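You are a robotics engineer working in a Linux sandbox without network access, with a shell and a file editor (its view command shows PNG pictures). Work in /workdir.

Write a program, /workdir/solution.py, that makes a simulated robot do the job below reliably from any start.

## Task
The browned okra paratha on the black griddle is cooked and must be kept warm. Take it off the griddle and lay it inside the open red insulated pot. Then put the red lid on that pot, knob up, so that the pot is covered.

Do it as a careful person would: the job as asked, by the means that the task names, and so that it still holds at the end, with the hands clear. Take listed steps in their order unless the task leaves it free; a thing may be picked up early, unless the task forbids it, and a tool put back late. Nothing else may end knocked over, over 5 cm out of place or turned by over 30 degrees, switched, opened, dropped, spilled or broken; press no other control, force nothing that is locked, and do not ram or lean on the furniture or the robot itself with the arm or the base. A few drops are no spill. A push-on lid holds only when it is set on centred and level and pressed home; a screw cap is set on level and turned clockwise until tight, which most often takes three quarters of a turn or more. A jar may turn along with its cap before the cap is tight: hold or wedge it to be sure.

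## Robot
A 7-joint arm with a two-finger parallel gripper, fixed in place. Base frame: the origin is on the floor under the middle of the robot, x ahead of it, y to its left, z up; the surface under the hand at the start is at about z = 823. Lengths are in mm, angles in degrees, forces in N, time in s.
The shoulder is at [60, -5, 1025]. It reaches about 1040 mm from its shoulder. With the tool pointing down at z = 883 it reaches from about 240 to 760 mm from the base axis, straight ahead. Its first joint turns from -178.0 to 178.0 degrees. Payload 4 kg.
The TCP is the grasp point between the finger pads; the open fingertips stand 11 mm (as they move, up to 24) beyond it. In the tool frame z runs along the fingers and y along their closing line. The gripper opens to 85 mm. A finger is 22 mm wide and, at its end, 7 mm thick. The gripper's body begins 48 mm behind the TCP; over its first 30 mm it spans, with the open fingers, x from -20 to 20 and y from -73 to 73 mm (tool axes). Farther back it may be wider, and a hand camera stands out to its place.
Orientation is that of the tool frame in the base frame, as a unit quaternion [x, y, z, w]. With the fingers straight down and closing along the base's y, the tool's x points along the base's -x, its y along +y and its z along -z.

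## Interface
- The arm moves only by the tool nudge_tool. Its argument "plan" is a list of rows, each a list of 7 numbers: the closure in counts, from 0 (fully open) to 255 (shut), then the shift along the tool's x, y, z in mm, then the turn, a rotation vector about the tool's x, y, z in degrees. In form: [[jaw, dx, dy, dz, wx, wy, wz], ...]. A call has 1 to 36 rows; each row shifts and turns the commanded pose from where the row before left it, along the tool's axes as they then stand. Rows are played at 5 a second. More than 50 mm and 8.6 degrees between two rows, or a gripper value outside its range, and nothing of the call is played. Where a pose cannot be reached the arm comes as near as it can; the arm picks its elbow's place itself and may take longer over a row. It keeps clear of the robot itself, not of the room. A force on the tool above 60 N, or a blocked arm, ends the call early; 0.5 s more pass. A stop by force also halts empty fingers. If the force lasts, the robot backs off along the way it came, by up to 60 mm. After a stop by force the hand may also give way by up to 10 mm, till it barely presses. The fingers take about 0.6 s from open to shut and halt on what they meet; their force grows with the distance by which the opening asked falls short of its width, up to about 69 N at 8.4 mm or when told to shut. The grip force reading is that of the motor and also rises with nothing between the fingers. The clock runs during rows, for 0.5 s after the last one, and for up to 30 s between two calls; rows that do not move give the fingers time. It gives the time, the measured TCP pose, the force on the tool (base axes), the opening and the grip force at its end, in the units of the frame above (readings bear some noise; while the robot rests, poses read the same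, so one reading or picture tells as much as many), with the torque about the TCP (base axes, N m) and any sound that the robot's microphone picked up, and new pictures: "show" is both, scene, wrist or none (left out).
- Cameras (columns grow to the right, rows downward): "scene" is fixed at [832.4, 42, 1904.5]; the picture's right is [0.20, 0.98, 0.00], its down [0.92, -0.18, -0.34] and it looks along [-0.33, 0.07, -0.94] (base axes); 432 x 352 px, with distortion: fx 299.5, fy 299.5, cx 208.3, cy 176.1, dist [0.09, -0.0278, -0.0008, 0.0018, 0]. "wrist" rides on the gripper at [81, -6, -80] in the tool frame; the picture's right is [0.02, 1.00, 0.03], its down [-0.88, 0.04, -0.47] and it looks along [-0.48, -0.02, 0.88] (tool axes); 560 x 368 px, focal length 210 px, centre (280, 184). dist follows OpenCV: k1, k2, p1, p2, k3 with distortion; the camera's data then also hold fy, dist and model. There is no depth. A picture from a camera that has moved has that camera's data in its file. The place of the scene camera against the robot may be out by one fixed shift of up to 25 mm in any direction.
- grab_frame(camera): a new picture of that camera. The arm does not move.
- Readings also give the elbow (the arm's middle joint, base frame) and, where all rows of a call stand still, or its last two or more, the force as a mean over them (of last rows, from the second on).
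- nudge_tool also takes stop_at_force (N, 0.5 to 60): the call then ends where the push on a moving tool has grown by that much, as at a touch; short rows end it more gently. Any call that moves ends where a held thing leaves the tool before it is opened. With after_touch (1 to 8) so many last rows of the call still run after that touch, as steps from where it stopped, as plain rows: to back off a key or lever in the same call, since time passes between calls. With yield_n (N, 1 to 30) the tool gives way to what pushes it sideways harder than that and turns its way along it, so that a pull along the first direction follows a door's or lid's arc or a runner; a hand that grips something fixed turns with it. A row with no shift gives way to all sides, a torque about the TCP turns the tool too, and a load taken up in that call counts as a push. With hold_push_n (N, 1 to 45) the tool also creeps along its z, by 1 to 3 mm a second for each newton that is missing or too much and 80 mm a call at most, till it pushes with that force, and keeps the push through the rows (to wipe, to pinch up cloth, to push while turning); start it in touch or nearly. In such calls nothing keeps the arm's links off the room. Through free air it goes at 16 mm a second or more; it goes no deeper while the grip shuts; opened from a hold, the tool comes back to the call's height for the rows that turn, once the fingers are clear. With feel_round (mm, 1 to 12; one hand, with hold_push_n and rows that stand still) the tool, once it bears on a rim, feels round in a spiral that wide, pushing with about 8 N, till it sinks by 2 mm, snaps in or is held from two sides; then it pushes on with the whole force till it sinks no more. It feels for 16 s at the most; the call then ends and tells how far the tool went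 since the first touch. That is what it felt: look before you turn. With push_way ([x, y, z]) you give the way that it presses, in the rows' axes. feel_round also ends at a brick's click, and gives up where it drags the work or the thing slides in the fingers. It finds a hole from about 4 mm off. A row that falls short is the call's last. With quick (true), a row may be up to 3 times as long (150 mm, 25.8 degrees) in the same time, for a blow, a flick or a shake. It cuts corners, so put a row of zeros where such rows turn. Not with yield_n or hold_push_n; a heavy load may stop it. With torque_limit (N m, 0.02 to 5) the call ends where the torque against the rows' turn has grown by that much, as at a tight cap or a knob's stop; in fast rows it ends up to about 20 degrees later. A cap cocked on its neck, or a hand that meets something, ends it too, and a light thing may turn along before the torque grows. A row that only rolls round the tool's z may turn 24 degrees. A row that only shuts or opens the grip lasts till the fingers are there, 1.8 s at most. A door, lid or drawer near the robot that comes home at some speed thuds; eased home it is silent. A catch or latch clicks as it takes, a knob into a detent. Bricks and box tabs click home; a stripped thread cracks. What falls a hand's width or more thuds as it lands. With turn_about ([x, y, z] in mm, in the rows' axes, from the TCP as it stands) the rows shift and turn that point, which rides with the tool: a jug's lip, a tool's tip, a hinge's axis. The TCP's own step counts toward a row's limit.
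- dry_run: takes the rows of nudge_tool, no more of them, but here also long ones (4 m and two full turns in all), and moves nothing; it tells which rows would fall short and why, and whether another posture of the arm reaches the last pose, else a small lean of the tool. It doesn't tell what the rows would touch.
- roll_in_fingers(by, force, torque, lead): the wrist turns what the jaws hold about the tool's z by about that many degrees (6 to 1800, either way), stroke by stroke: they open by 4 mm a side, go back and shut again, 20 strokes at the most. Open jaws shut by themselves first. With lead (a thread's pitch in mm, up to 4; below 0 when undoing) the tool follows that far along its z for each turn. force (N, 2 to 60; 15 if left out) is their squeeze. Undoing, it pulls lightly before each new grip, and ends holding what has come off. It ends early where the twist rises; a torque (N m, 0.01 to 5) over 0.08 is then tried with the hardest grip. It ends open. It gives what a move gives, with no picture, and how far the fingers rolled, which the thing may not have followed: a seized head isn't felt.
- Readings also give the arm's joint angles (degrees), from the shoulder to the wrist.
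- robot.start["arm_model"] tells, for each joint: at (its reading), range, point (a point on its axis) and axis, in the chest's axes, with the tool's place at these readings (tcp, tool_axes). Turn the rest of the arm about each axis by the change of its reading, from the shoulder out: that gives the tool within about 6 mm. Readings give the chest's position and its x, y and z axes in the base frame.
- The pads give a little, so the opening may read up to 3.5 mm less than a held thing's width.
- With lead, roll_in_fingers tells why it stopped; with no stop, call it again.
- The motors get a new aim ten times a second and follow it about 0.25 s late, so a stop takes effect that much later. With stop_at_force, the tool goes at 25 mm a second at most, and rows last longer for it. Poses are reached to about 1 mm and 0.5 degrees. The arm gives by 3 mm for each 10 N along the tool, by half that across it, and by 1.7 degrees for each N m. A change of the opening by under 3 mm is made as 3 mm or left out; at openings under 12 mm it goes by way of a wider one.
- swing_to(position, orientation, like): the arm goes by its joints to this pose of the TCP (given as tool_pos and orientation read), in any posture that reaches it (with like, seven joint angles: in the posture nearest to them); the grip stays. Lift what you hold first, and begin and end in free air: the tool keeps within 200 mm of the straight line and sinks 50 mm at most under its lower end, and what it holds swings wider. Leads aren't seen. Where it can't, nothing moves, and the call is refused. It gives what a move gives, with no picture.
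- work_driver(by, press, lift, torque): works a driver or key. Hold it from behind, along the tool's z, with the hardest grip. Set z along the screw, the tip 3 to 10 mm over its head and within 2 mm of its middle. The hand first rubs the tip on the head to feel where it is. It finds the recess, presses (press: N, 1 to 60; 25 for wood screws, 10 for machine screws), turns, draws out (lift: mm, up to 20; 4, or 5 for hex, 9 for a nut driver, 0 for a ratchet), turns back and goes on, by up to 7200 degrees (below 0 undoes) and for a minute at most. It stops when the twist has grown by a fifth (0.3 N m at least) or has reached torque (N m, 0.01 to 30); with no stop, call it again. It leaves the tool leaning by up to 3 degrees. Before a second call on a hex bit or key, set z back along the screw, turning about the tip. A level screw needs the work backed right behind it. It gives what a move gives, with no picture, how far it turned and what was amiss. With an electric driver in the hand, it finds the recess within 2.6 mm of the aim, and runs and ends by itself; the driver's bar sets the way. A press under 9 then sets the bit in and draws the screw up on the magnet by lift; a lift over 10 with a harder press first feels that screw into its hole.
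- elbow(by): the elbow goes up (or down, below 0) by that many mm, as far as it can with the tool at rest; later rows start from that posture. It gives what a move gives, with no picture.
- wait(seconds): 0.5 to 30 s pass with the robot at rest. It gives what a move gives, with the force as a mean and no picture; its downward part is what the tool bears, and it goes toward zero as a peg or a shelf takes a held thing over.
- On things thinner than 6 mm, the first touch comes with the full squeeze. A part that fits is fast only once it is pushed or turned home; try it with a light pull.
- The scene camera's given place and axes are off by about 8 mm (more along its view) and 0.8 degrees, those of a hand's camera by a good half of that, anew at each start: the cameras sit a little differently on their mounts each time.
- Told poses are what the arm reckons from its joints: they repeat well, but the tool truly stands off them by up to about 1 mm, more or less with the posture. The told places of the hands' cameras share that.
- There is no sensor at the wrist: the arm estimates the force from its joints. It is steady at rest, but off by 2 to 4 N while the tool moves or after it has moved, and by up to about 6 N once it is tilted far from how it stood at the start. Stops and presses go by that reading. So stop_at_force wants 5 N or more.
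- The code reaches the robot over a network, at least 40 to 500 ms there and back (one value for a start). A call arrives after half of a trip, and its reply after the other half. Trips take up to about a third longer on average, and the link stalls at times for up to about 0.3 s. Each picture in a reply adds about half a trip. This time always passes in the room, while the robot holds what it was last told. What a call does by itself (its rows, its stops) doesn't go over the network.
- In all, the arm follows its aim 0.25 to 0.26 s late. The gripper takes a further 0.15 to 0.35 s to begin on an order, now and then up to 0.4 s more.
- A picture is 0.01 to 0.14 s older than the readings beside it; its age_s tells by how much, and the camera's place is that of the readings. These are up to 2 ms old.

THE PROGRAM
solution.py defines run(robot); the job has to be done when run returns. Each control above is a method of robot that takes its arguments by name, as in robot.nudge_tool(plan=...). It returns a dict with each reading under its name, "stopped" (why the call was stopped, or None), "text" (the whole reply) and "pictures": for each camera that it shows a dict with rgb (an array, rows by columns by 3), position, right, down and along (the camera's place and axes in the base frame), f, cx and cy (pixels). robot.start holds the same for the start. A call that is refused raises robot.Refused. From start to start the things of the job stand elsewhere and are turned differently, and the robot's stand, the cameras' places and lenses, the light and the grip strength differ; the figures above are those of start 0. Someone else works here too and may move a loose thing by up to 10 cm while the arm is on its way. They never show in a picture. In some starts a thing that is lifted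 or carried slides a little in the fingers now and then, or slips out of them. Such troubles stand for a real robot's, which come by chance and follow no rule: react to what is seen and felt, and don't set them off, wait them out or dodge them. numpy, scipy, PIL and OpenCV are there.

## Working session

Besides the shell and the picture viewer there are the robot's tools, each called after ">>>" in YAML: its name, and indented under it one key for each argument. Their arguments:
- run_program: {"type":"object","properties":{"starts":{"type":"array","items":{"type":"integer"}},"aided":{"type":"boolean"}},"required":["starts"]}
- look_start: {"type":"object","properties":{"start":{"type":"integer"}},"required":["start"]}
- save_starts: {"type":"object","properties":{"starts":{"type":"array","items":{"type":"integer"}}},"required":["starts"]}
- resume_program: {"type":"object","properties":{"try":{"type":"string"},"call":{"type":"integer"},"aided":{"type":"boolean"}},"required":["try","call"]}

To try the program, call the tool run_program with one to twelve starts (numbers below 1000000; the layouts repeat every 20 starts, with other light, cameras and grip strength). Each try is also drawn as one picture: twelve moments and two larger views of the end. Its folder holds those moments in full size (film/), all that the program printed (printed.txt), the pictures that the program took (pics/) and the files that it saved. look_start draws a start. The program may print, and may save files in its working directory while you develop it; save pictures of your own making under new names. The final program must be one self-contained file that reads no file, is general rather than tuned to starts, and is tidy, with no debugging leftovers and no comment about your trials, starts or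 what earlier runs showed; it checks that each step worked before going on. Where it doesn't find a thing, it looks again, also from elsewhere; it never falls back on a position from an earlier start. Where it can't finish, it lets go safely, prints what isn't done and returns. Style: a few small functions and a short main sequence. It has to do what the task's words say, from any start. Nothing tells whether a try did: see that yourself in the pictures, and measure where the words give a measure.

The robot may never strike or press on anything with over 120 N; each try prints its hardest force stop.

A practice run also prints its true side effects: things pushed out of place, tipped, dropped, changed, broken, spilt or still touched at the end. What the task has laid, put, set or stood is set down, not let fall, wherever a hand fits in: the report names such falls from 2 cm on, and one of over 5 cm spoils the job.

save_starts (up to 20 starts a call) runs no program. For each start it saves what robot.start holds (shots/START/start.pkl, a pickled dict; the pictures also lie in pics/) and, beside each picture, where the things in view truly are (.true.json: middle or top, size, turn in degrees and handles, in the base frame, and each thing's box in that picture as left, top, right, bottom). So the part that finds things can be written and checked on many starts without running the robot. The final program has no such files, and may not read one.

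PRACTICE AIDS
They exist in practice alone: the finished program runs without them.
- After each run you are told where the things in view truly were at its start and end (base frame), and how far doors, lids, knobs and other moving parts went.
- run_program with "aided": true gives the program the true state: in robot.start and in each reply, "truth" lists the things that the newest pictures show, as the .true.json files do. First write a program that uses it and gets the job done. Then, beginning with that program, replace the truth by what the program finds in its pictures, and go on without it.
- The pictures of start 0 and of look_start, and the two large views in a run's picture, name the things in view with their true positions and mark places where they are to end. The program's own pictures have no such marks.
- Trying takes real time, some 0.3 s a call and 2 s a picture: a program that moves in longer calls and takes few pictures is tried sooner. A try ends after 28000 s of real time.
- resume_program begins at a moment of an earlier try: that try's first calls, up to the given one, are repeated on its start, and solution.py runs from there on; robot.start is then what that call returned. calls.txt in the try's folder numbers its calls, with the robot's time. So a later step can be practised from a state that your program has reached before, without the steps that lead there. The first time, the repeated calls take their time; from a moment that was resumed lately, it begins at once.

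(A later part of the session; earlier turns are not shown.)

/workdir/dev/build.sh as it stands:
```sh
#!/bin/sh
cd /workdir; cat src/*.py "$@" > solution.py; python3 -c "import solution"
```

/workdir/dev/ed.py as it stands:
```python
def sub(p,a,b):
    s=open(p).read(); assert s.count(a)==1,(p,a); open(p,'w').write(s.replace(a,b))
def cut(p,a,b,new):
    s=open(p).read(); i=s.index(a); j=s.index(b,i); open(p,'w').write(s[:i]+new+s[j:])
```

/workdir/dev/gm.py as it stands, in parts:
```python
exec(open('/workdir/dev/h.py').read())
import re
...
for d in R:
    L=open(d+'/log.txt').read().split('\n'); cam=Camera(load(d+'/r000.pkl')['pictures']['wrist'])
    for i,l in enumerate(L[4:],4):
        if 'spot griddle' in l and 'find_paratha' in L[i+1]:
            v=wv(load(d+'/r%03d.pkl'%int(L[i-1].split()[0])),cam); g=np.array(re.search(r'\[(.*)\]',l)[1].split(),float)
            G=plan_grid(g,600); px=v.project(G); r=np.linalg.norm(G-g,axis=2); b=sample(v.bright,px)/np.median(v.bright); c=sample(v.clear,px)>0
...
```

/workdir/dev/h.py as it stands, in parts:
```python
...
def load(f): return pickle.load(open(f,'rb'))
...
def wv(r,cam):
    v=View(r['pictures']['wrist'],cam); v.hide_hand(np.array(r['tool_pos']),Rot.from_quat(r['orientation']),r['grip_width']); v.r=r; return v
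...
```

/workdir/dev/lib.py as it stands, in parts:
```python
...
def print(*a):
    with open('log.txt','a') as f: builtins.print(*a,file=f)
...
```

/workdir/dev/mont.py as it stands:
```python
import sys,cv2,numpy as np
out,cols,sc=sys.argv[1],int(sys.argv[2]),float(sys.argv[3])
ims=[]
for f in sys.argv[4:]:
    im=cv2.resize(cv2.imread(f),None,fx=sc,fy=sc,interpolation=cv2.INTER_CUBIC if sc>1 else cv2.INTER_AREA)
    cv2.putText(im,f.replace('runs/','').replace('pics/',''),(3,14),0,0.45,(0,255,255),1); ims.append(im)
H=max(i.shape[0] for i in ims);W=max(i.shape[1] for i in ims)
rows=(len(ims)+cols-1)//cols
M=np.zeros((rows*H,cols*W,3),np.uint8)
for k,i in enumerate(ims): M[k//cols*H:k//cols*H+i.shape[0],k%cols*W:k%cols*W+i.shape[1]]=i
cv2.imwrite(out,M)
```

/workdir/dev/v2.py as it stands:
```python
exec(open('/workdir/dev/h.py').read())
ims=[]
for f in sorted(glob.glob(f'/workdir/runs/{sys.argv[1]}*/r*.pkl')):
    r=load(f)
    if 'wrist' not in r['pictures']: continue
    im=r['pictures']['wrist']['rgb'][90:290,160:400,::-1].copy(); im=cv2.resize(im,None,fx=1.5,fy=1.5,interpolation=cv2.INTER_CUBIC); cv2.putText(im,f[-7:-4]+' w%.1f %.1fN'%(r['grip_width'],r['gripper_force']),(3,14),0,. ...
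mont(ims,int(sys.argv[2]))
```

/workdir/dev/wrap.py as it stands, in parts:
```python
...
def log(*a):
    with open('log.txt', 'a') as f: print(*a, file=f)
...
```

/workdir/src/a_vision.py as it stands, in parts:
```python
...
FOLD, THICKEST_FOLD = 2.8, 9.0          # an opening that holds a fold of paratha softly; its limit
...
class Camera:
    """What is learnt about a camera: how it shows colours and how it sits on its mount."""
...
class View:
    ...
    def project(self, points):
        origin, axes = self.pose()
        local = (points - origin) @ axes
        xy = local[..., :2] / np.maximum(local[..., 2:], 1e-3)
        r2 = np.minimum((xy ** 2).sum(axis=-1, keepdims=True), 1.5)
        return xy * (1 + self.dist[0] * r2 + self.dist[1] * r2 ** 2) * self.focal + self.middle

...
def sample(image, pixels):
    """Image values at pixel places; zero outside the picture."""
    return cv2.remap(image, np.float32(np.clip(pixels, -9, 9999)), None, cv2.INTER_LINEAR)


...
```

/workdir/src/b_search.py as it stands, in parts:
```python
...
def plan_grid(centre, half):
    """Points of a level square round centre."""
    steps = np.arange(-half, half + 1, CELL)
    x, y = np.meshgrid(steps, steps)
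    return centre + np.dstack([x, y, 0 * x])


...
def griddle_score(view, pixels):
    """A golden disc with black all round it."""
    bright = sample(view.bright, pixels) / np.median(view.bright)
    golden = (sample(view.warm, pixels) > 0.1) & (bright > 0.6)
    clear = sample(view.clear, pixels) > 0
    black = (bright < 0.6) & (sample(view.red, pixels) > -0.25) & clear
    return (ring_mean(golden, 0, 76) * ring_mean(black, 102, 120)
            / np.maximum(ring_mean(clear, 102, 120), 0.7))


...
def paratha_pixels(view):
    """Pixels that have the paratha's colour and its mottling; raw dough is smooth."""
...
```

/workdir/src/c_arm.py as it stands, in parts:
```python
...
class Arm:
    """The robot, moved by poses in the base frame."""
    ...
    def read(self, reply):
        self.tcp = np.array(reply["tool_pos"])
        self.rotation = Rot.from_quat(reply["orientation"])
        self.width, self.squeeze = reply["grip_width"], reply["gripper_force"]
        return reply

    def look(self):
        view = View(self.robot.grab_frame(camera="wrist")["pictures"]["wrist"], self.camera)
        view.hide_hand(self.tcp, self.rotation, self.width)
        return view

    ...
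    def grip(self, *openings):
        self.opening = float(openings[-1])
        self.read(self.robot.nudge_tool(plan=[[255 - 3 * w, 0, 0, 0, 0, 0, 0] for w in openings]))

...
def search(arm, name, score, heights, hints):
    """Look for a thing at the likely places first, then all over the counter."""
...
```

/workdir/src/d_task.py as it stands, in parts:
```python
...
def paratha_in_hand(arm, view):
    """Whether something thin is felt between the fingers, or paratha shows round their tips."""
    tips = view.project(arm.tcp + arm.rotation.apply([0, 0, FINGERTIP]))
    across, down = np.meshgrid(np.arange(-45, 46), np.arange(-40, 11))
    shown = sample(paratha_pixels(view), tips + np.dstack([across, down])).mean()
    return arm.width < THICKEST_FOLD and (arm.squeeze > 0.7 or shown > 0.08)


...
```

```bash
cd /workdir && sed -i 's/sample(view.warm, pixels) > 0.1)/sample(view.warm, pixels) > 0.05)/' src/b_search.py && dev/build.sh && awk 'length>100{print FNR": "length}' solution.py; grep -n 'open(\|pickle\|truth\|import ' solution.py; sed -n '/^def pick_paratha/,/^# -* the lid/p;/^def cover_pot/,$p' solution.py
```

```text
2:from dataclasses import dataclass, field, replace
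4:import cv2
5:import numpy as np
6:from scipy.optimize import least_squares
7:from scipy.spatial.transform import Rotation as Rot
def pick_paratha(arm, pot, points, spread):
    """Gather spread mm into a fold and lift it; returns how far beyond its middle it is held."""
    place = pinch_place(points)
    lean = 0 if np.hypot(*(place - pot.centre)[:2]) < pot.radius + 80 else 28
    arm.opening = spread
    arm.travel(*aim(place + 110 * UP, FINGERTIP, lean))
    arm.move(*aim(place + 14 * UP, FINGERTIP, lean), stop_at_force=10)
    if not paratha_stayed(arm.look(), points):
        raise Failed("it was moved")
    if not arm.touch_down(60):
        raise Failed("nothing was felt under it")
    arm.grip(50, 30, 12, FOLD, FOLD)
    if arm.width > THICKEST_FOLD:
        raise Failed("the fingers caught something else")
    for height, lean, step in ((60, lean, 12), (215, 35, 20)):
        arm.move(*aim(place + height * UP + 20 * outward(place), FINGERTIP, lean), step=step)
    if not paratha_in_hand(arm, arm.look()):
        raise Failed("it did not come up")
    return (place - points.mean(axis=0)) @ outward(place)


def lay_paratha(arm, pot, offset):
    """Lower the hanging edge into the far side of the pot and draw the rest down after it."""
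    def hover(out, height, lean, step):
        place = pot.centre + out * outward(pot.centre) + (height - POT_DEPTH) * UP
        arm.move(*aim(place, FINGERTIP, lean), step=step)

    hover(160, 300, 25, 30)
    hover(110, 280, 15, 25)
    view = arm.look()
    if not paratha_in_hand(arm, view):
        raise Failed("it is not in the fingers")
    value, found = spot(view, pot_score, pot.centre[2])
    if value > 0.32 and np.linalg.norm(found - pot.centre) > 15:
        pot = replace(pot, centre=found)
    for waypoint in ((150, 215, 25, 25), (60, 185, 25, 15), (25, 130, 22, 12), (-20, 60, 10, 12)):
        hover(*waypoint)
    offset = np.clip(offset, -52, 0)
    hover(offset, 15, 0, 10)
    arm.grip(40)
    hover(offset, 60, 0, 15)
    arm.grip(0, 0, 40)      # shutting the empty fingers strips off what clings to one of them
    hover(-30, 150, 0, 30)
    arm.opening = 85.0


def paratha_in_pot(view, pot):
    """Whether the paratha lies on the pot's floor, with none of it on the rim."""
    if view.camera.paratha_colour is None:
        return False
    paratha = paratha_pixels(view)
    floor = sample(paratha, view.project(plan_grid(pot.centre - POT_DEPTH * UP, 56)))
    rim = sample(paratha, view.project(pot.points(-2)[None]))
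    return floor.mean() > 0.3 and rim.sum() < 2


def move_paratha(arm, pot, hints):
    """Bring the paratha into the pot; returns the pot as last seen."""
    clings, offset = False, PINCH_OFFSET
    for spread in np.resize([55.0, 72.0, 80.0], ATTEMPTS).tolist():
        try:
            if not clings:
                points = find_paratha(arm, pot.centre[2] - POT_HEIGHT, hints)
                hints = [points.mean(axis=0)]
                offset = pick_paratha(arm, pot, points, spread)
            lay_paratha(arm, pot, offset)
            hints = [pot.centre, *hints]
        except Failed as trouble:
            print(f"Paratha: {trouble}")
            hints = [arm.tcp, *hints]
            clings = not clings and paratha_in_hand(arm, arm.look())
            if clings:
                continue
            arm.release()
        pot, view = pot_from_above(arm, pot)
        if paratha_in_pot(view, pot):
            return pot
        arm.grip(FOLD)
        clings = not clings and paratha_in_hand(arm, arm.look())
        arm.opening = FOLD if clings else 85.0
    raise Failed("the paratha could not be laid in the pot")


# ---------------------------------------------------------------- the lid
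def cover_pot(arm, pot, hints):
    """Put the lid on. If it will not sink home, it is set aside while the pot is measured anew."""
    rest = None
    for attempt in range(ATTEMPTS):
        try:
            lid = find_lid(arm, pot, hints)
            if is_seated(lid, pot):
                return
            lid = grasp_lid(arm, lid)
            rest = lid.centre if rest is None else rest
            lid = seat_lid(arm, lid, pot)
            leave_on = attempt == ATTEMPTS - 1 and np.linalg.norm(lid.centre - pot.centre) < 12
            if not (is_seated(lid, pot) or leave_on):
                park_lid(arm, lid, rest)
                pot, hints = pot_from_above(arm, pot)[0], [rest]
                continue
            arm.release()
            lid = fit_lid([arm.look_at(lid.centre, 120)], lid, tilt=10)
            if lid.seen > 0.4 and is_seated(lid, pot):
                return
        except Failed as trouble:
            print(f"Lid: {trouble}")
            arm.set_down()
        hints = [arm.tcp, *hints]
    raise Failed("the lid could not be seated on the pot")


# ---------------------------------------------------------------- the job

def hints_from_scene(robot):
    """Likely places of the pot, the paratha and the lid, each as a list that may be empty."""
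    picture = robot.start["pictures"]["scene"]
    view = View(picture, Camera(picture))
    finds = [spot(view, score, ROUGH_COUNTER + height) for score, height in
             ((pot_score, POT_HEIGHT), (griddle_score, GRIDDLE_HEIGHT), (lid_score, LID_EDGE))]
    return [[place] if value > 0.35 else [] for value, place in finds]


def run(robot):
    arm = Arm(robot)
    pot_hints, paratha_hints, lid_hints = hints_from_scene(robot)
    left = "the paratha is not in the pot and the pot is not covered"
    try:
        arm.take_posture()
        pot = measure_pot(arm, pot_hints)
        pot = move_paratha(arm, pot, paratha_hints)
        left = "the pot is not covered"
        cover_pot(arm, pot, lid_hints)
        print("Done: the paratha is in the pot and the lid is on.")
    except (Failed, robot.Refused) as trouble:
        print(f"Not done: {left} ({trouble}).")
    arm.set_down()
```

>>> run_program:
  starts: [200,201,202,203,204,205,206,207,208,209,161,168]

```text
start 200: the program ran to its end; ended at 182 s after 95 calls; force stops 0; side effects: none; picture: runs/027_start200/film.png
truly, at the start (base frame, mm): okra paratha middle [911.0, 172.0, 955.0]; casserole top [334.0, 68.0, 831.0], turned 9.0 degrees; casserole lid middle [314.0, 431.0, 841.0], turned -72.0 degrees; insulated bread casserole middle [334.0, 68.0, 858.0], turned 9.0 degrees; steel turner middle [491.0, 351.0, 831.0], turned -88.0 degrees
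truly, at the end (base frame, mm): casserole lid middle [333.0, 67.0, 904.0], turned -110.0 degrees; insulated bread casserole middle [334.0, 67.0, 858.0], turned 8.0 degrees; steel turner middle [491.0, 351.0, 831.0], turned -88.0 degrees; steel flour plate middle [631.0, -64.0, 843.0], turned -86.0 degrees
truly, parts that move: right burner knob turns from 0 (shut) to 170 (open) degrees: 0 at the start, 0 to 0 on the way, 0 at the end; left burner knob turns from 0 (shut) to 170 (open) degrees: 0 at the start, 0 to 0 on the way, 0 at the end; lighter plunger slides from 0 (shut) to 14 (open) mm: -0 at the start, -0 to -0 on the way, -0 at the end
Done: the paratha is in the pot and the lid is on.

start 201: the program ran to its end; ended at 117 s after 78 calls; force stops 0; side effects: none; picture: runs/027_start201/film.png
truly, at the start (base frame, mm): okra paratha middle [916.0, 148.0, 951.0]; casserole top [301.0, -13.0, 826.0], turned -91.0 degrees; casserole lid middle [334.0, 386.0, 837.0], turned 82.0 degrees; insulated bread casserole middle [301.0, -13.0, 854.0], turned -91.0 degrees; steel turner middle [518.0, 319.0, 826.0], turned -87.0 degrees
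truly, at the end (base frame, mm): casserole lid middle [301.0, -13.0, 900.0], turned 24.0 degrees; insulated bread casserole middle [301.0, -13.0, 854.0], turned -91.0 degrees; steel flour plate middle [617.0, -63.0, 839.0], turned -91.0 degrees; steel turner middle [518.0, 319.0, 826.0], turned -87.0 degrees
truly, parts that move: right burner knob turns from 0 (shut) to 170 (open) degrees: 0 at the start, 0 to 0 on the way, 0 at the end; left burner knob turns from 0 (shut) to 170 (open) degrees: 0 at the start, 0 to 0 on the way, 0 at the end; lighter plunger slides from 0 (shut) to 14 (open) mm: -0 at the start, -0 to -0 on the way, -0 at the end
Done: the paratha is in the pot and the lid is on.

start 202: the program ran to its end; ended at 127 s after 73 calls; force stops 0; side effects: none; picture: runs/027_start202/film.png
truly, at the start (base frame, mm): okra paratha middle [884.0, -154.0, 951.0]; casserole top [297.0, -327.0, 826.0], turned -117.0 degrees; casserole lid middle [304.0, 162.0, 837.0], turned -75.0 degrees; insulated bread casserole middle [297.0, -327.0, 854.0], turned -117.0 degrees; left burner knob middle [712.0, 166.0, 893.0], turned to 0.0 degrees (shut 0.0, open 170.0); lighter plunger middle [539.0, 365.0, 829.0], slid to -0.0 (shut 0.0, open 14.0); steel turner middle [479.0, 5.0, 826.0], turned -88.0 degrees
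truly, at the end (base frame, mm): casserole lid middle [297.0, -328.0, 900.0], turned -162.0 degrees; steel flour plate middle [586.0, -368.0, 839.0], turned -90.0 degrees; steel turner middle [479.0, 5.0, 826.0], turned -88.0 degrees
truly, parts that move: left burner knob turns from 0 (shut) to 170 (open) degrees: 0 at the start, 0 to 0 on the way, 0 at the end; lighter plunger slides from 0 (shut) to 14 (open) mm: -0 at the start, -0 to -0 on the way, -0 at the end; right burner knob turns from 0 (shut) to 170 (open) degrees: 0 at the start, 0 to 0 on the way, 0 at the end
Done: the paratha is in the pot and the lid is on.

start 203: the program ran to its end; ended at 125 s after 72 calls; force stops 0; side effects: none; picture: runs/027_start203/film.png
truly, at the start (base frame, mm): okra paratha middle [917.0, -50.0, 958.0]; casserole top [330.0, -80.0, 833.0], turned -63.0 degrees; casserole lid middle [273.0, 324.0, 844.0], turned -172.0 degrees; insulated bread casserole middle [330.0, -80.0, 861.0], turned -63.0 degrees
truly, at the end (base frame, mm): casserole lid middle [331.0, -79.0, 907.0], turned 115.0 degrees; insulated bread casserole middle [330.0, -79.0, 861.0], turned -63.0 degrees; steel turner middle [523.0, 68.0, 833.0], turned -87.0 degrees; steel flour plate middle [637.0, -287.0, 846.0], turned -85.0 degrees
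truly, parts that move: left burner knob turns from 0 (shut) to 170 (open) degrees: 0 at the start, 0 to 0 on the way, 0 at the end; lighter plunger slides from 0 (shut) to 14 (open) mm: -0 at the start, -0 to -0 on the way, -0 at the end; right burner knob turns from 0 (shut) to 170 (open) degrees: 0 at the start, 0 to 0 on the way, 0 at the end
Done: the paratha is in the pot and the lid is on.

start 204: the program ran to its end; ended at 124 s after 82 calls; force stops 0; side effects: none; picture: runs/027_start204/film.png
truly, at the start (base frame, mm): okra paratha middle [888.0, -147.0, 957.0]; casserole top [333.0, -289.0, 833.0], turned -14.0 degrees; casserole lid middle [313.0, 112.0, 843.0], turned -95.0 degrees; insulated bread casserole middle [333.0, -289.0, 860.0], turned -14.0 degrees; steel turner middle [489.0, 29.0, 833.0], turned -86.0 degrees; right burner knob middle [717.0, -157.0, 899.0], turned to 0.0 degrees (shut 0.0, open 170.0); left burner knob middle [714.0, 171.0, 899.0], turned to 0.0 degrees (shut 0.0, open 170.0)
truly, at the end (base frame, mm): casserole lid middle [333.0, -289.0, 906.0], turned -174.0 degrees; steel flour plate middle [592.0, -363.0, 845.0], turned -90.0 degrees; steel turner middle [489.0, 29.0, 833.0], turned -86.0 degrees; top utensil drawer middle [407.0, -271.0, 686.0], slid to 0.0 (shut 0.0, open 475.0); right burner knob middle [717.0, -157.0, 899.0], turned to 0.0 degrees (shut 0.0, open 170.0)
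truly, parts that move: right burner knob turns from 0 (shut) to 170 (open) degrees: 0 at the start, 0 to 0 on the way, 0 at the end; left burner knob turns from 0 (shut) to 170 (open) degrees: 0 at the start, 0 to 0 on the way, 0 at the end; top utensil drawer slides from 0 (shut) to 475 (open) mm: 0 at the start, 0 to 0 on the way, 0 at the end; lighter plunger slides from 0 (shut) to 14 (open) mm: -0 at the start, -0 to -0 on the way, -0 at the end; right pan cupboard door turns from 0 (shut) to 108 (open) degrees: 0 at the start, 0 to 0 on the way, 0 at the end
Done: the paratha is in the pot and the lid is on.

start 205: the program ran to its end; ended at 134 s after 76 calls; force stops 0; side effects: none; picture: runs/027_start205/film.png
truly, at the start (base frame, mm): okra paratha middle [443.0, -822.0, 948.0]; casserole top [77.0, -401.0, 823.0], turned -122.0 degrees; casserole lid middle [279.0, -194.0, 834.0], turned 116.0 degrees; insulated bread casserole middle [77.0, -401.0, 851.0], turned -122.0 degrees; lighter plunger middle [616.0, -223.0, 826.0], slid to -0.0 (shut 0.0, open 14.0); gas lighter middle [698.0, -153.0, 826.0], turned -140.0 degrees; left burner knob middle [576.0, -484.0, 890.0], turned to 0.0 degrees (shut 0.0, open 170.0); tongs middle [739.0, -38.0, 830.0], turned -140.0 degrees
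truly, at the end (base frame, mm): casserole lid middle [76.0, -402.0, 897.0], turned 86.0 degrees; steel turner middle [302.0, -411.0, 823.0], turned -138.0 degrees; steel flour plate middle [88.0, -734.0, 836.0], turned -140.0 degrees; top utensil drawer middle [39.0, -533.0, 676.0], slid to -0.0 (shut 0.0, open 475.0); right burner knob middle [326.0, -697.0, 890.0], turned to 0.0 degrees (shut 0.0, open 170.0)
truly, parts that move: lighter plunger slides from 0 (shut) to 14 (open) mm: -0 at the start, -0 to -0 on the way, -0 at the end; left burner knob turns from 0 (shut) to 170 (open) degrees: 0 at the start, 0 to 0 on the way, 0 at the end; top utensil drawer slides from 0 (shut) to 475 (open) mm: -0 at the start, -0 to -0 on the way, -0 at the end; right burner knob turns from 0 (shut) to 170 (open) degrees: 0 at the start, 0 to 0 on the way, 0 at the end
Done: the paratha is in the pot and the lid is on.

start 206: the program ran to its end; ended at 105 s after 73 calls; force stops 0; side effects: none; picture: runs/027_start206/film.png
truly, at the start (base frame, mm): okra paratha middle [887.0, -194.0, 954.0]; casserole top [285.0, -261.0, 829.0], turned 178.0 degrees; casserole lid middle [273.0, 88.0, 840.0], turned -90.0 degrees; insulated bread casserole middle [285.0, -261.0, 857.0], turned 178.0 degrees; steel turner middle [520.0, -49.0, 829.0], turned -138.0 degrees
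truly, at the end (base frame, mm): casserole lid middle [285.0, -261.0, 903.0], turned -161.0 degrees; steel turner middle [520.0, -49.0, 829.0], turned -138.0 degrees; steel flour plate middle [586.0, -403.0, 842.0], turned -91.0 degrees
truly, parts that move: left burner knob turns from 0 (shut) to 170 (open) degrees: 0 at the start, 0 to 0 on the way, 0 at the end; right burner knob turns from 0 (shut) to 170 (open) degrees: 0 at the start, 0 to 0 on the way, 0 at the end; lighter plunger slides from 0 (shut) to 14 (open) mm: -0 at the start, -0 to -0 on the way, -0 at the end
Done: the paratha is in the pot and the lid is on.

start 207: the program ran to its end; ended at 111 s after 75 calls; force stops 0; side effects: none; picture: runs/027_start207/film.png
truly, at the start (base frame, mm): okra paratha middle [891.0, -124.0, 950.0]; casserole top [289.0, -175.0, 826.0], turned 107.0 degrees; casserole lid middle [272.0, 344.0, 836.0], turned -94.0 degrees; insulated bread casserole middle [289.0, -175.0, 853.0], turned 107.0 degrees; steel turner middle [479.0, 14.0, 826.0], turned -85.0 degrees
truly, at the end (base frame, mm): casserole lid middle [289.0, -176.0, 899.0], turned 177.0 degrees; insulated bread casserole middle [289.0, -176.0, 853.0], turned 108.0 degrees; steel turner middle [479.0, 14.0, 826.0], turned -85.0 degrees; steel flour plate middle [605.0, -353.0, 839.0], turned -87.0 degrees
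truly, parts that move: left burner knob turns from 0 (shut) to 170 (open) degrees: 0 at the start, 0 to 0 on the way, 0 at the end; lighter plunger slides from 0 (shut) to 14 (open) mm: -0 at the start, -0 to -0 on the way, -0 at the end; right burner knob turns from 0 (shut) to 170 (open) degrees: 0 at the start, 0 to 0 on the way, 0 at the end
Done: the paratha is in the pot and the lid is on.

start 208: the program ran to its end; ended at 113 s after 81 calls; force stops 0; side effects: none; picture: runs/027_start208/film.png
truly, at the start (base frame, mm): okra paratha middle [899.0, -147.0, 944.0]; casserole top [285.0, -339.0, 819.0], turned -84.0 degrees; casserole lid middle [291.0, -13.0, 829.0], turned -84.0 degrees; insulated bread casserole middle [285.0, -339.0, 847.0], turned -84.0 degrees; steel turner middle [501.0, 26.0, 819.0], turned -87.0 degrees; steel flour plate middle [603.0, -363.0, 832.0], turned -90.0 degrees
truly, at the end (base frame, mm): casserole lid middle [286.0, -339.0, 893.0], turned -122.0 degrees; steel flour plate middle [603.0, -363.0, 832.0], turned -90.0 degrees
truly, parts that move: right burner knob turns from 0 (shut) to 170 (open) degrees: 0 at the start, 0 to 0 on the way, 0 at the end; left burner knob turns from 0 (shut) to 170 (open) degrees: 0 at the start, 0 to 0 on the way, 0 at the end
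Done: the paratha is in the pot and the lid is on.

start 209: the program ran to its end; ended at 135 s after 89 calls; force stops 0; side effects: none; picture: runs/027_start209/film.png
truly, at the start (base frame, mm): okra paratha middle [920.0, -98.0, 962.0]; casserole top [339.0, -253.0, 837.0], turned -2.0 degrees; casserole lid middle [295.0, 259.0, 848.0], turned -162.0 degrees; insulated bread casserole middle [339.0, -253.0, 865.0], turned -2.0 degrees; steel turner middle [532.0, 93.0, 837.0], turned -87.0 degrees; right burner knob middle [750.0, -111.0, 904.0], turned to 0.0 degrees (shut 0.0, open 170.0)
truly, at the end (base frame, mm): casserole lid middle [340.0, -254.0, 911.0], turned 110.0 degrees; insulated bread casserole middle [339.0, -253.0, 865.0], turned -2.0 degrees; steel flour plate middle [628.0, -319.0, 850.0], turned -89.0 degrees; steel turner middle [532.0, 93.0, 837.0], turned -87.0 degrees
truly, parts that move: right burner knob turns from 0 (shut) to 170 (open) degrees: 0 at the start, 0 to 0 on the way, 0 at the end; left burner knob turns from 0 (shut) to 170 (open) degrees: 0 at the start, 0 to 0 on the way, 0 at the end; lighter plunger slides from 0 (shut) to 14 (open) mm: -0 at the start, -0 to -0 on the way, -0 at the end
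Lid: stopped in row 7: the held thing left the tool; the commanded pose is now the measured one
Done: the paratha is in the pot and the lid is on.

start 161: the program ran to its end; ended at 134 s after 93 calls; force stops 0; side effects: none; picture: runs/027_start161/film.png
truly, at the start (base frame, mm): okra paratha middle [916.0, 148.0, 951.0]; casserole top [301.0, -13.0, 826.0], turned -91.0 degrees; casserole lid middle [334.0, 386.0, 837.0], turned 82.0 degrees; insulated bread casserole middle [301.0, -13.0, 854.0], turned -91.0 degrees; steel turner middle [518.0, 319.0, 826.0], turned -87.0 degrees
truly, at the end (base frame, mm): casserole lid middle [301.0, -12.0, 900.0], turned 24.0 degrees; insulated bread casserole middle [301.0, -13.0, 854.0], turned -91.0 degrees; steel flour plate middle [617.0, -62.0, 839.0], turned -91.0 degrees; steel turner middle [518.0, 319.0, 826.0], turned -87.0 degrees
truly, parts that move: right burner knob turns from 0 (shut) to 170 (open) degrees: 0 at the start, 0 to 0 on the way, 0 at the end; left burner knob turns from 0 (shut) to 170 (open) degrees: 0 at the start, 0 to 0 on the way, 0 at the end; lighter plunger slides from 0 (shut) to 14 (open) mm: -0 at the start, -0 to -0 on the way, -0 at the end
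Lid: stopped in row 6: the held thing left the tool; the commanded pose is now the measured one
Done: the paratha is in the pot and the lid is on.

start 168: the program ran to its end; ended at 134 s after 78 calls; force stops 0; side effects: none; picture: runs/027_start168/film.png
truly, at the start (base frame, mm): okra paratha middle [899.0, -147.0, 944.0]; casserole top [285.0, -339.0, 819.0], turned -84.0 degrees; casserole lid middle [291.0, -13.0, 829.0], turned -84.0 degrees; insulated bread casserole middle [285.0, -339.0, 847.0], turned -84.0 degrees; steel turner middle [501.0, 26.0, 819.0], turned -87.0 degrees; right burner knob middle [728.0, -156.0, 886.0], turned to 0.0 degrees (shut 0.0, open 170.0); steel flour plate middle [603.0, -363.0, 832.0], turned -90.0 degrees
truly, at the end (base frame, mm): casserole lid middle [285.0, -339.0, 893.0], turned -122.0 degrees; insulated bread casserole middle [285.0, -339.0, 847.0], turned -79.0 degrees; steel flour plate middle [603.0, -363.0, 832.0], turned -90.0 degrees
truly, parts that move: right burner knob turns from 0 (shut) to 170 (open) degrees: 0 at the start, 0 to 0 on the way, 0 at the end; left burner knob turns from 0 (shut) to 170 (open) degrees: 0 at the start, 0 to 0 on the way, 0 at the end
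Done: the paratha is in the pot and the lid is on.
```

```bash
cd /workdir && cp solution.py dev/solution_027.py && cat > dev/chk.py <<'E'
import sys,glob,cv2,json,numpy as np
ims=[]
for d in sorted(glob.glob(f'runs/{sys.argv[1]}_*')):
    fs=sorted(f for f in glob.glob(d+'/pics/*_wrist.png') if not f.endswith('000_wrist.png'))
    def pose(f): j=json.load(open(f[:-3]+'json')); return np.r_[j['position'],100*np.array(j['along'])]
    P=np.array([pose(f) for f in fs])
    k=next(i for i in range(len(P)) if np.hypot(*P[i,:2])>640)-1
    same=[i for i in range(k+1,len(P)) if np.linalg.norm(P[i]-P[k])<15]
    col=[]
    for f in (fs[same[-1]],fs[-1]):
        im=cv2.resize(cv2.imread(f)[20:300,140:420],(200,200),interpolation=cv2.INTER_AREA); cv2.putText(im,d[14:]+' x%d'%len(same),(3,14),0,.5,(0,255,255)); col.append(im)
    ims.append(np.vstack(col))
while len(ims)%6: ims.append(ims[0]*0)
cv2.imwrite('pics/a.png',np.vstack([np.hstack(ims[i:i+6]) for i in range(0,len(ims),6)]))
E
python3 dev/chk.py 027; sed -n '50,95p' runs/027_start200/calls.txt | awk '{printf "%s:%s%s ", $1,$2,substr($4,1,1)}'
```

```text
50:102.8n 51:105.3n 52:107.5n 53:110.0n 54:112.2n 55:114.0n 56:115.6n 57:118.5n 58:120.3n 59:122.4n 60:122.9g 61:126.8n 62:127.3g 63:129.9n 64:130.3g 65:132.2n 66:132.7g 67:134.5n 68:135.0g 69:137.2n 70:137.7g 71:140.4n 72:140.9g 73:143.5n 74:146.7n 75:147.2g 76:152.7n 77:153.2g 78:154.6n 79:155.1g 80:158.6n 81:159.1g 82:162.0n 83:162.5g 84:165.4n 85:165.8g 86:168.8n 87:169.3g 88:171.8n 89:173.4n 90:175.6n 91:177.1n 92:177.6g 93:179.1n 94:180.7n 95:182.1n Traceback (most recent call last):
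  File "/workdir/dev/chk.py", line 10, in <module>
    for f in (fs[same[-1]],fs[-1]):
                 ~~~~^^^^
IndexError: list index out of range
```

View /workdir/pics/a.png

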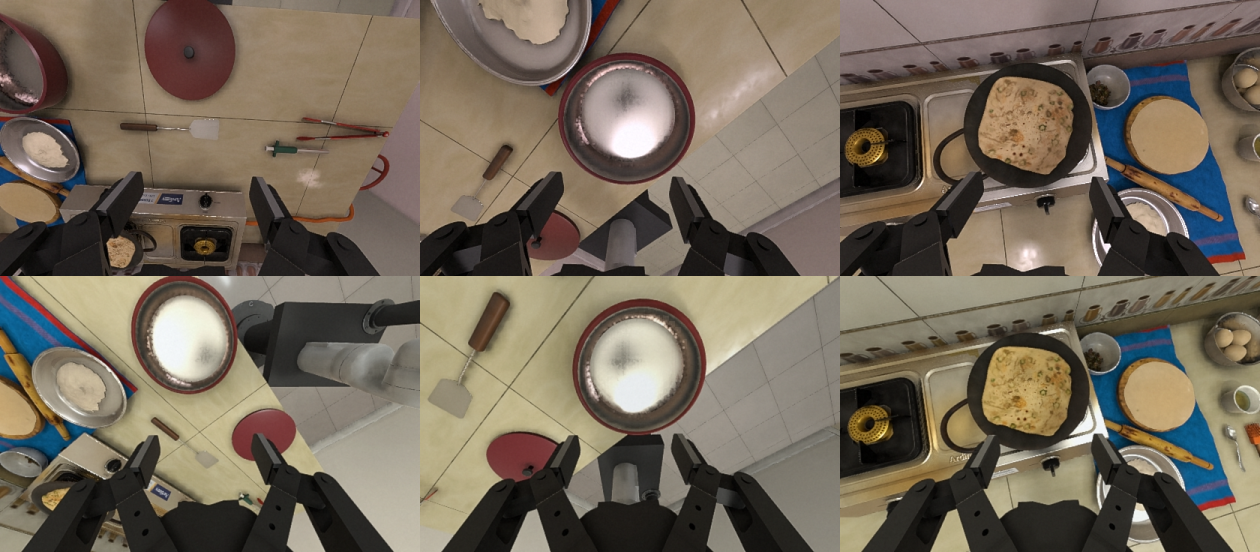

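```bash
cd /workdir && sed -i 's/np.linalg.norm(P\[i\]-P\[k\])<15/np.linalg.norm(P[i]-P[k])<45 and i<len(P)-8/' dev/chk.py && python3 dev/chk.py 027; sed -n '14,52p' runs/027_start200/calls.txt | awk '{printf "%s:%s%s ", $1,$2,substr($4,1,1)}'
```

```text
14:30.3n 15:30.8g 16:34.5n 17:34.9g 18:36.7n 19:37.1g 20:38.8n 21:39.2g 22:41.0n 23:45.8n 24:46.2g 25:51.0n 26:59.2n 27:61.1n 28:62.3n 29:64.9n 30:65.3g 31:69.4n 32:71.0n 33:71.5g 34:73.5n 35:75.9n 36:78.1n 37:80.6n 38:82.8n 39:84.4n 40:86.2n 41:88.8n 42:90.6n 43:92.8n 44:93.2g 45:95.5n 46:96.0g 47:98.7n 48:100.3n 49:100.8g 50:102.8n 51:105.3n 52:107.5n 
```

View /workdir/pics/a.png

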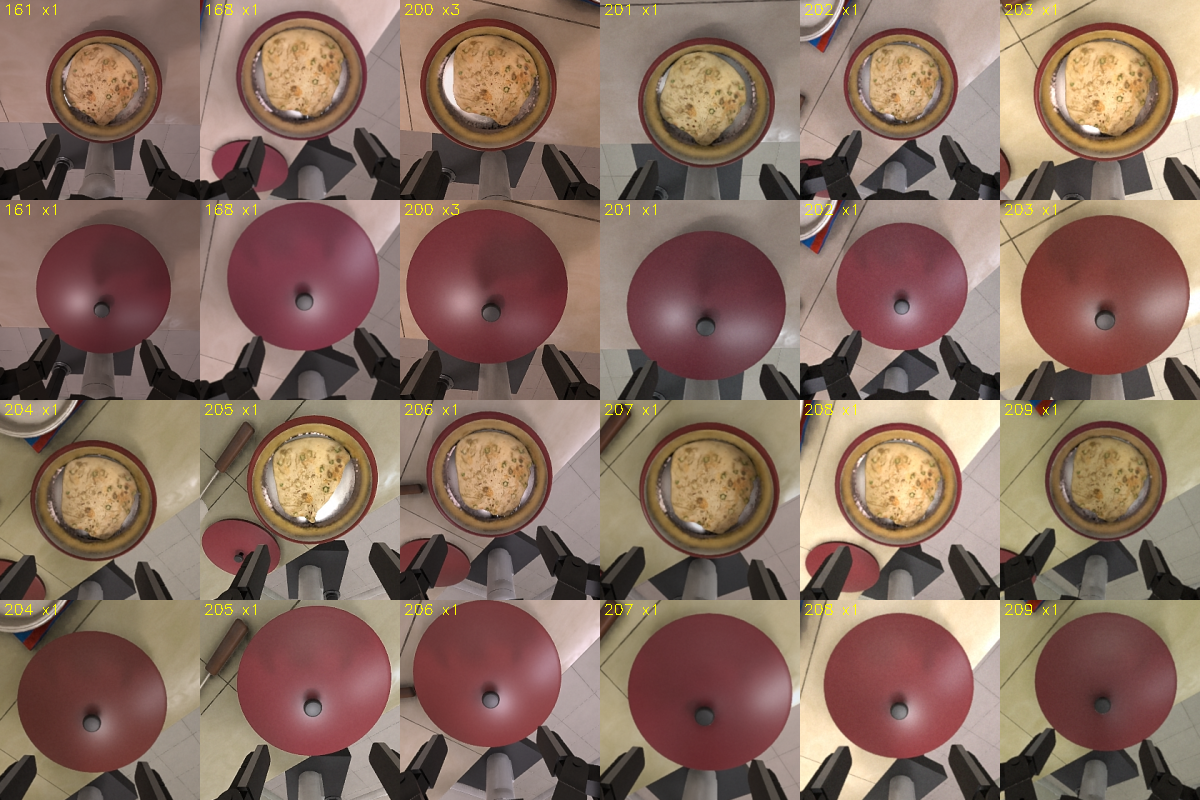

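```bash
cd /workdir && ls runs/027_start200/pics/*wrist.png | sed -n '12,18p' > /tmp/l; python3 dev/mont.py pics/a.png 4 0.6 $(cat /tmp/l)
```

```text
(no output)
```

View /workdir/pics/a.png

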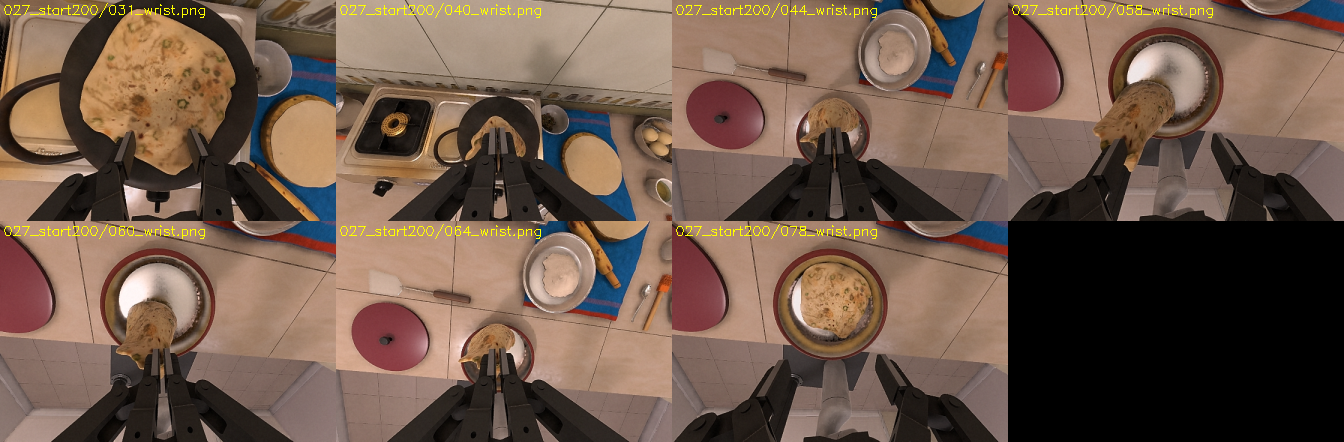

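```bash
cd /workdir && python3 - <<'E'
exec(open('dev/ed.py').read())
p='src/d_task.py'
sub(p,'''    if view.camera.paratha_colour is None:
        return False
    paratha = paratha_pixels''','''    paratha = paratha_pixels''')
sub(p,'''def move_paratha''','''def paratha_clings(arm, view):
    """Whether the paratha hangs on one of the open fingers: then it moves as they close."""
    arm.grip(FOLD)
    after = arm.look()
    was, now = (paratha_pixels(each) * view.clear * after.clear for each in (view, after))
    if paratha_in_hand(arm, after) and np.abs(now - was).sum() > 0.35 * now.sum():
        print("Paratha: it clings to a finger")
        return True
    arm.grip(85)
    return False


def move_paratha''')
sub(p,'''        arm.grip(FOLD)
        clings = not clings and paratha_in_hand(arm, arm.look())
        arm.opening = FOLD if clings else 85.0
''','''        clings = paratha_clings(arm, view)
''')
s=open(p).read(); i=s.index('def move_paratha'); j=s.index('# -----',i)
s=s[:i]+s[i:j].replace('paratha_clings','@@').replace('clings','held').replace('@@','paratha_clings')+s[j:]; open(p,'w').write(s)
exec(open('/workdir/dev/h.py').read())
import re
for d in ('025_start144','025_start116','025_start118'):
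    d='runs/'+d; L=open(d+'/log.txt').read().split('\n'); cam=Camera(load(d+'/r000.pkl')['pictures']['wrist']); V=lambda n: wv(load(d+'/r%03d.pkl'%n),cam)
    i=next(i for i,l in enumerate(L) if 'spot griddle' in l and 'find_paratha' in L[i+1]); v=V(int(L[i-1].split()[0])); g=np.array(re.search(r'\[(.*)\]',L[i])[1].split(),float)
    cam.paratha_colour=np.median(sample(v.chroma,v.project(plan_grid(g,48))),axis=(0,1))
    i=next(i for i,l in enumerate(L) if 'paratha_in_pot  False' in l); n=int(L[i-2].split()[0]); a,b=V(n),V(n+2)
    was,now=(paratha_pixels(e)*a.clear*b.clear for e in (a,b)); print(d,now.sum(),np.abs(now-was).sum()/now.sum())
E
cat > dev/x_b.py <<'E'
def trial(rec):
    arm=Arm(rec); arm.opening=40.
    def st(n):
        arm.look(); t=rec.T['okra paratha']; print(n,arm.tcp,t['centre'],t.get('top_z')); return t['top_z']<880
    st('up')
    for k in range(4):
        arm.grip(0,0,40)
        if st('shut'): return
E
dev/build.sh dev/wrap.py dev/x_b.py
```

```text
runs/025_start144 4580.0 1.4080786
runs/025_start116 6544.0 0.10452323
runs/025_start118 8998.0 0.030228939
```

>>> resume_program:
  try: "027_start200"
  call: 40
  aided: true

```text
start 200: the program ran to its end; ended at 103 s after 10 calls; force stops 0; side effects: paratha is still touched; picture: runs/028_start200/film.png
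truly, at the start (base frame, mm): okra paratha middle [911.0, 172.0, 955.0]; casserole top [334.0, 68.0, 831.0], turned 9.0 degrees; casserole lid middle [314.0, 431.0, 841.0], turned -72.0 degrees; insulated bread casserole middle [334.0, 68.0, 858.0], turned 9.0 degrees; steel turner middle [491.0, 351.0, 831.0], turned -88.0 degrees
truly, at the end (base frame, mm): okra paratha middle [316.0, 71.0, 845.0]; casserole top [334.0, 68.0, 831.0], turned 9.0 degrees; casserole lid middle [314.0, 431.0, 841.0], turned -72.0 degrees; insulated bread casserole middle [334.0, 68.0, 858.0], turned 9.0 degrees; steel turner middle [491.0, 351.0, 831.0], turned -88.0 degrees; steel flour plate middle [631.0, -64.0, 843.0], turned -86.0 degrees
truly, parts that move: right burner knob turns from 0 (shut) to 170 (open) degrees: 0 at the start, 0 to 0 on the way, 0 at the end; top utensil drawer slides from 0 (shut) to 475 (open) mm: -0 at the start, -0 to -0 on the way, -0 at the end; left burner knob turns from 0 (shut) to 170 (open) degrees: 0 at the start, 0 to 0 on the way, 0 at the end; second utensil drawer slides from 0 (shut) to 475 (open) mm: 0 at the start, 0 to 0 on the way, 0 at the end
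up [284.2  55.3 912.1] [327.0, 71.0, 845.0] 900.0
shut [284.2  55.3 911.6] [323.0, 71.0, 846.0] 904.0
shut [284.2  55.2 912.4] [321.0, 70.0, 847.0] 907.0
shut [284.3  55.2 912.2] [320.0, 69.0, 844.0] 896.0
shut [284.3  55.2 912. ] [316.0, 71.0, 845.0] 899.0
```

```bash
cd /workdir && python3 dev/v2.py 028 6 && python3 -c "
import cv2;i=cv2.imread('pics/a.png');cv2.imwrite('pics/a.png',i[:,360:1440])"; dev/build.sh; awk 'length>100{print FNR": "length}' solution.py
```

```text
(no output)
```

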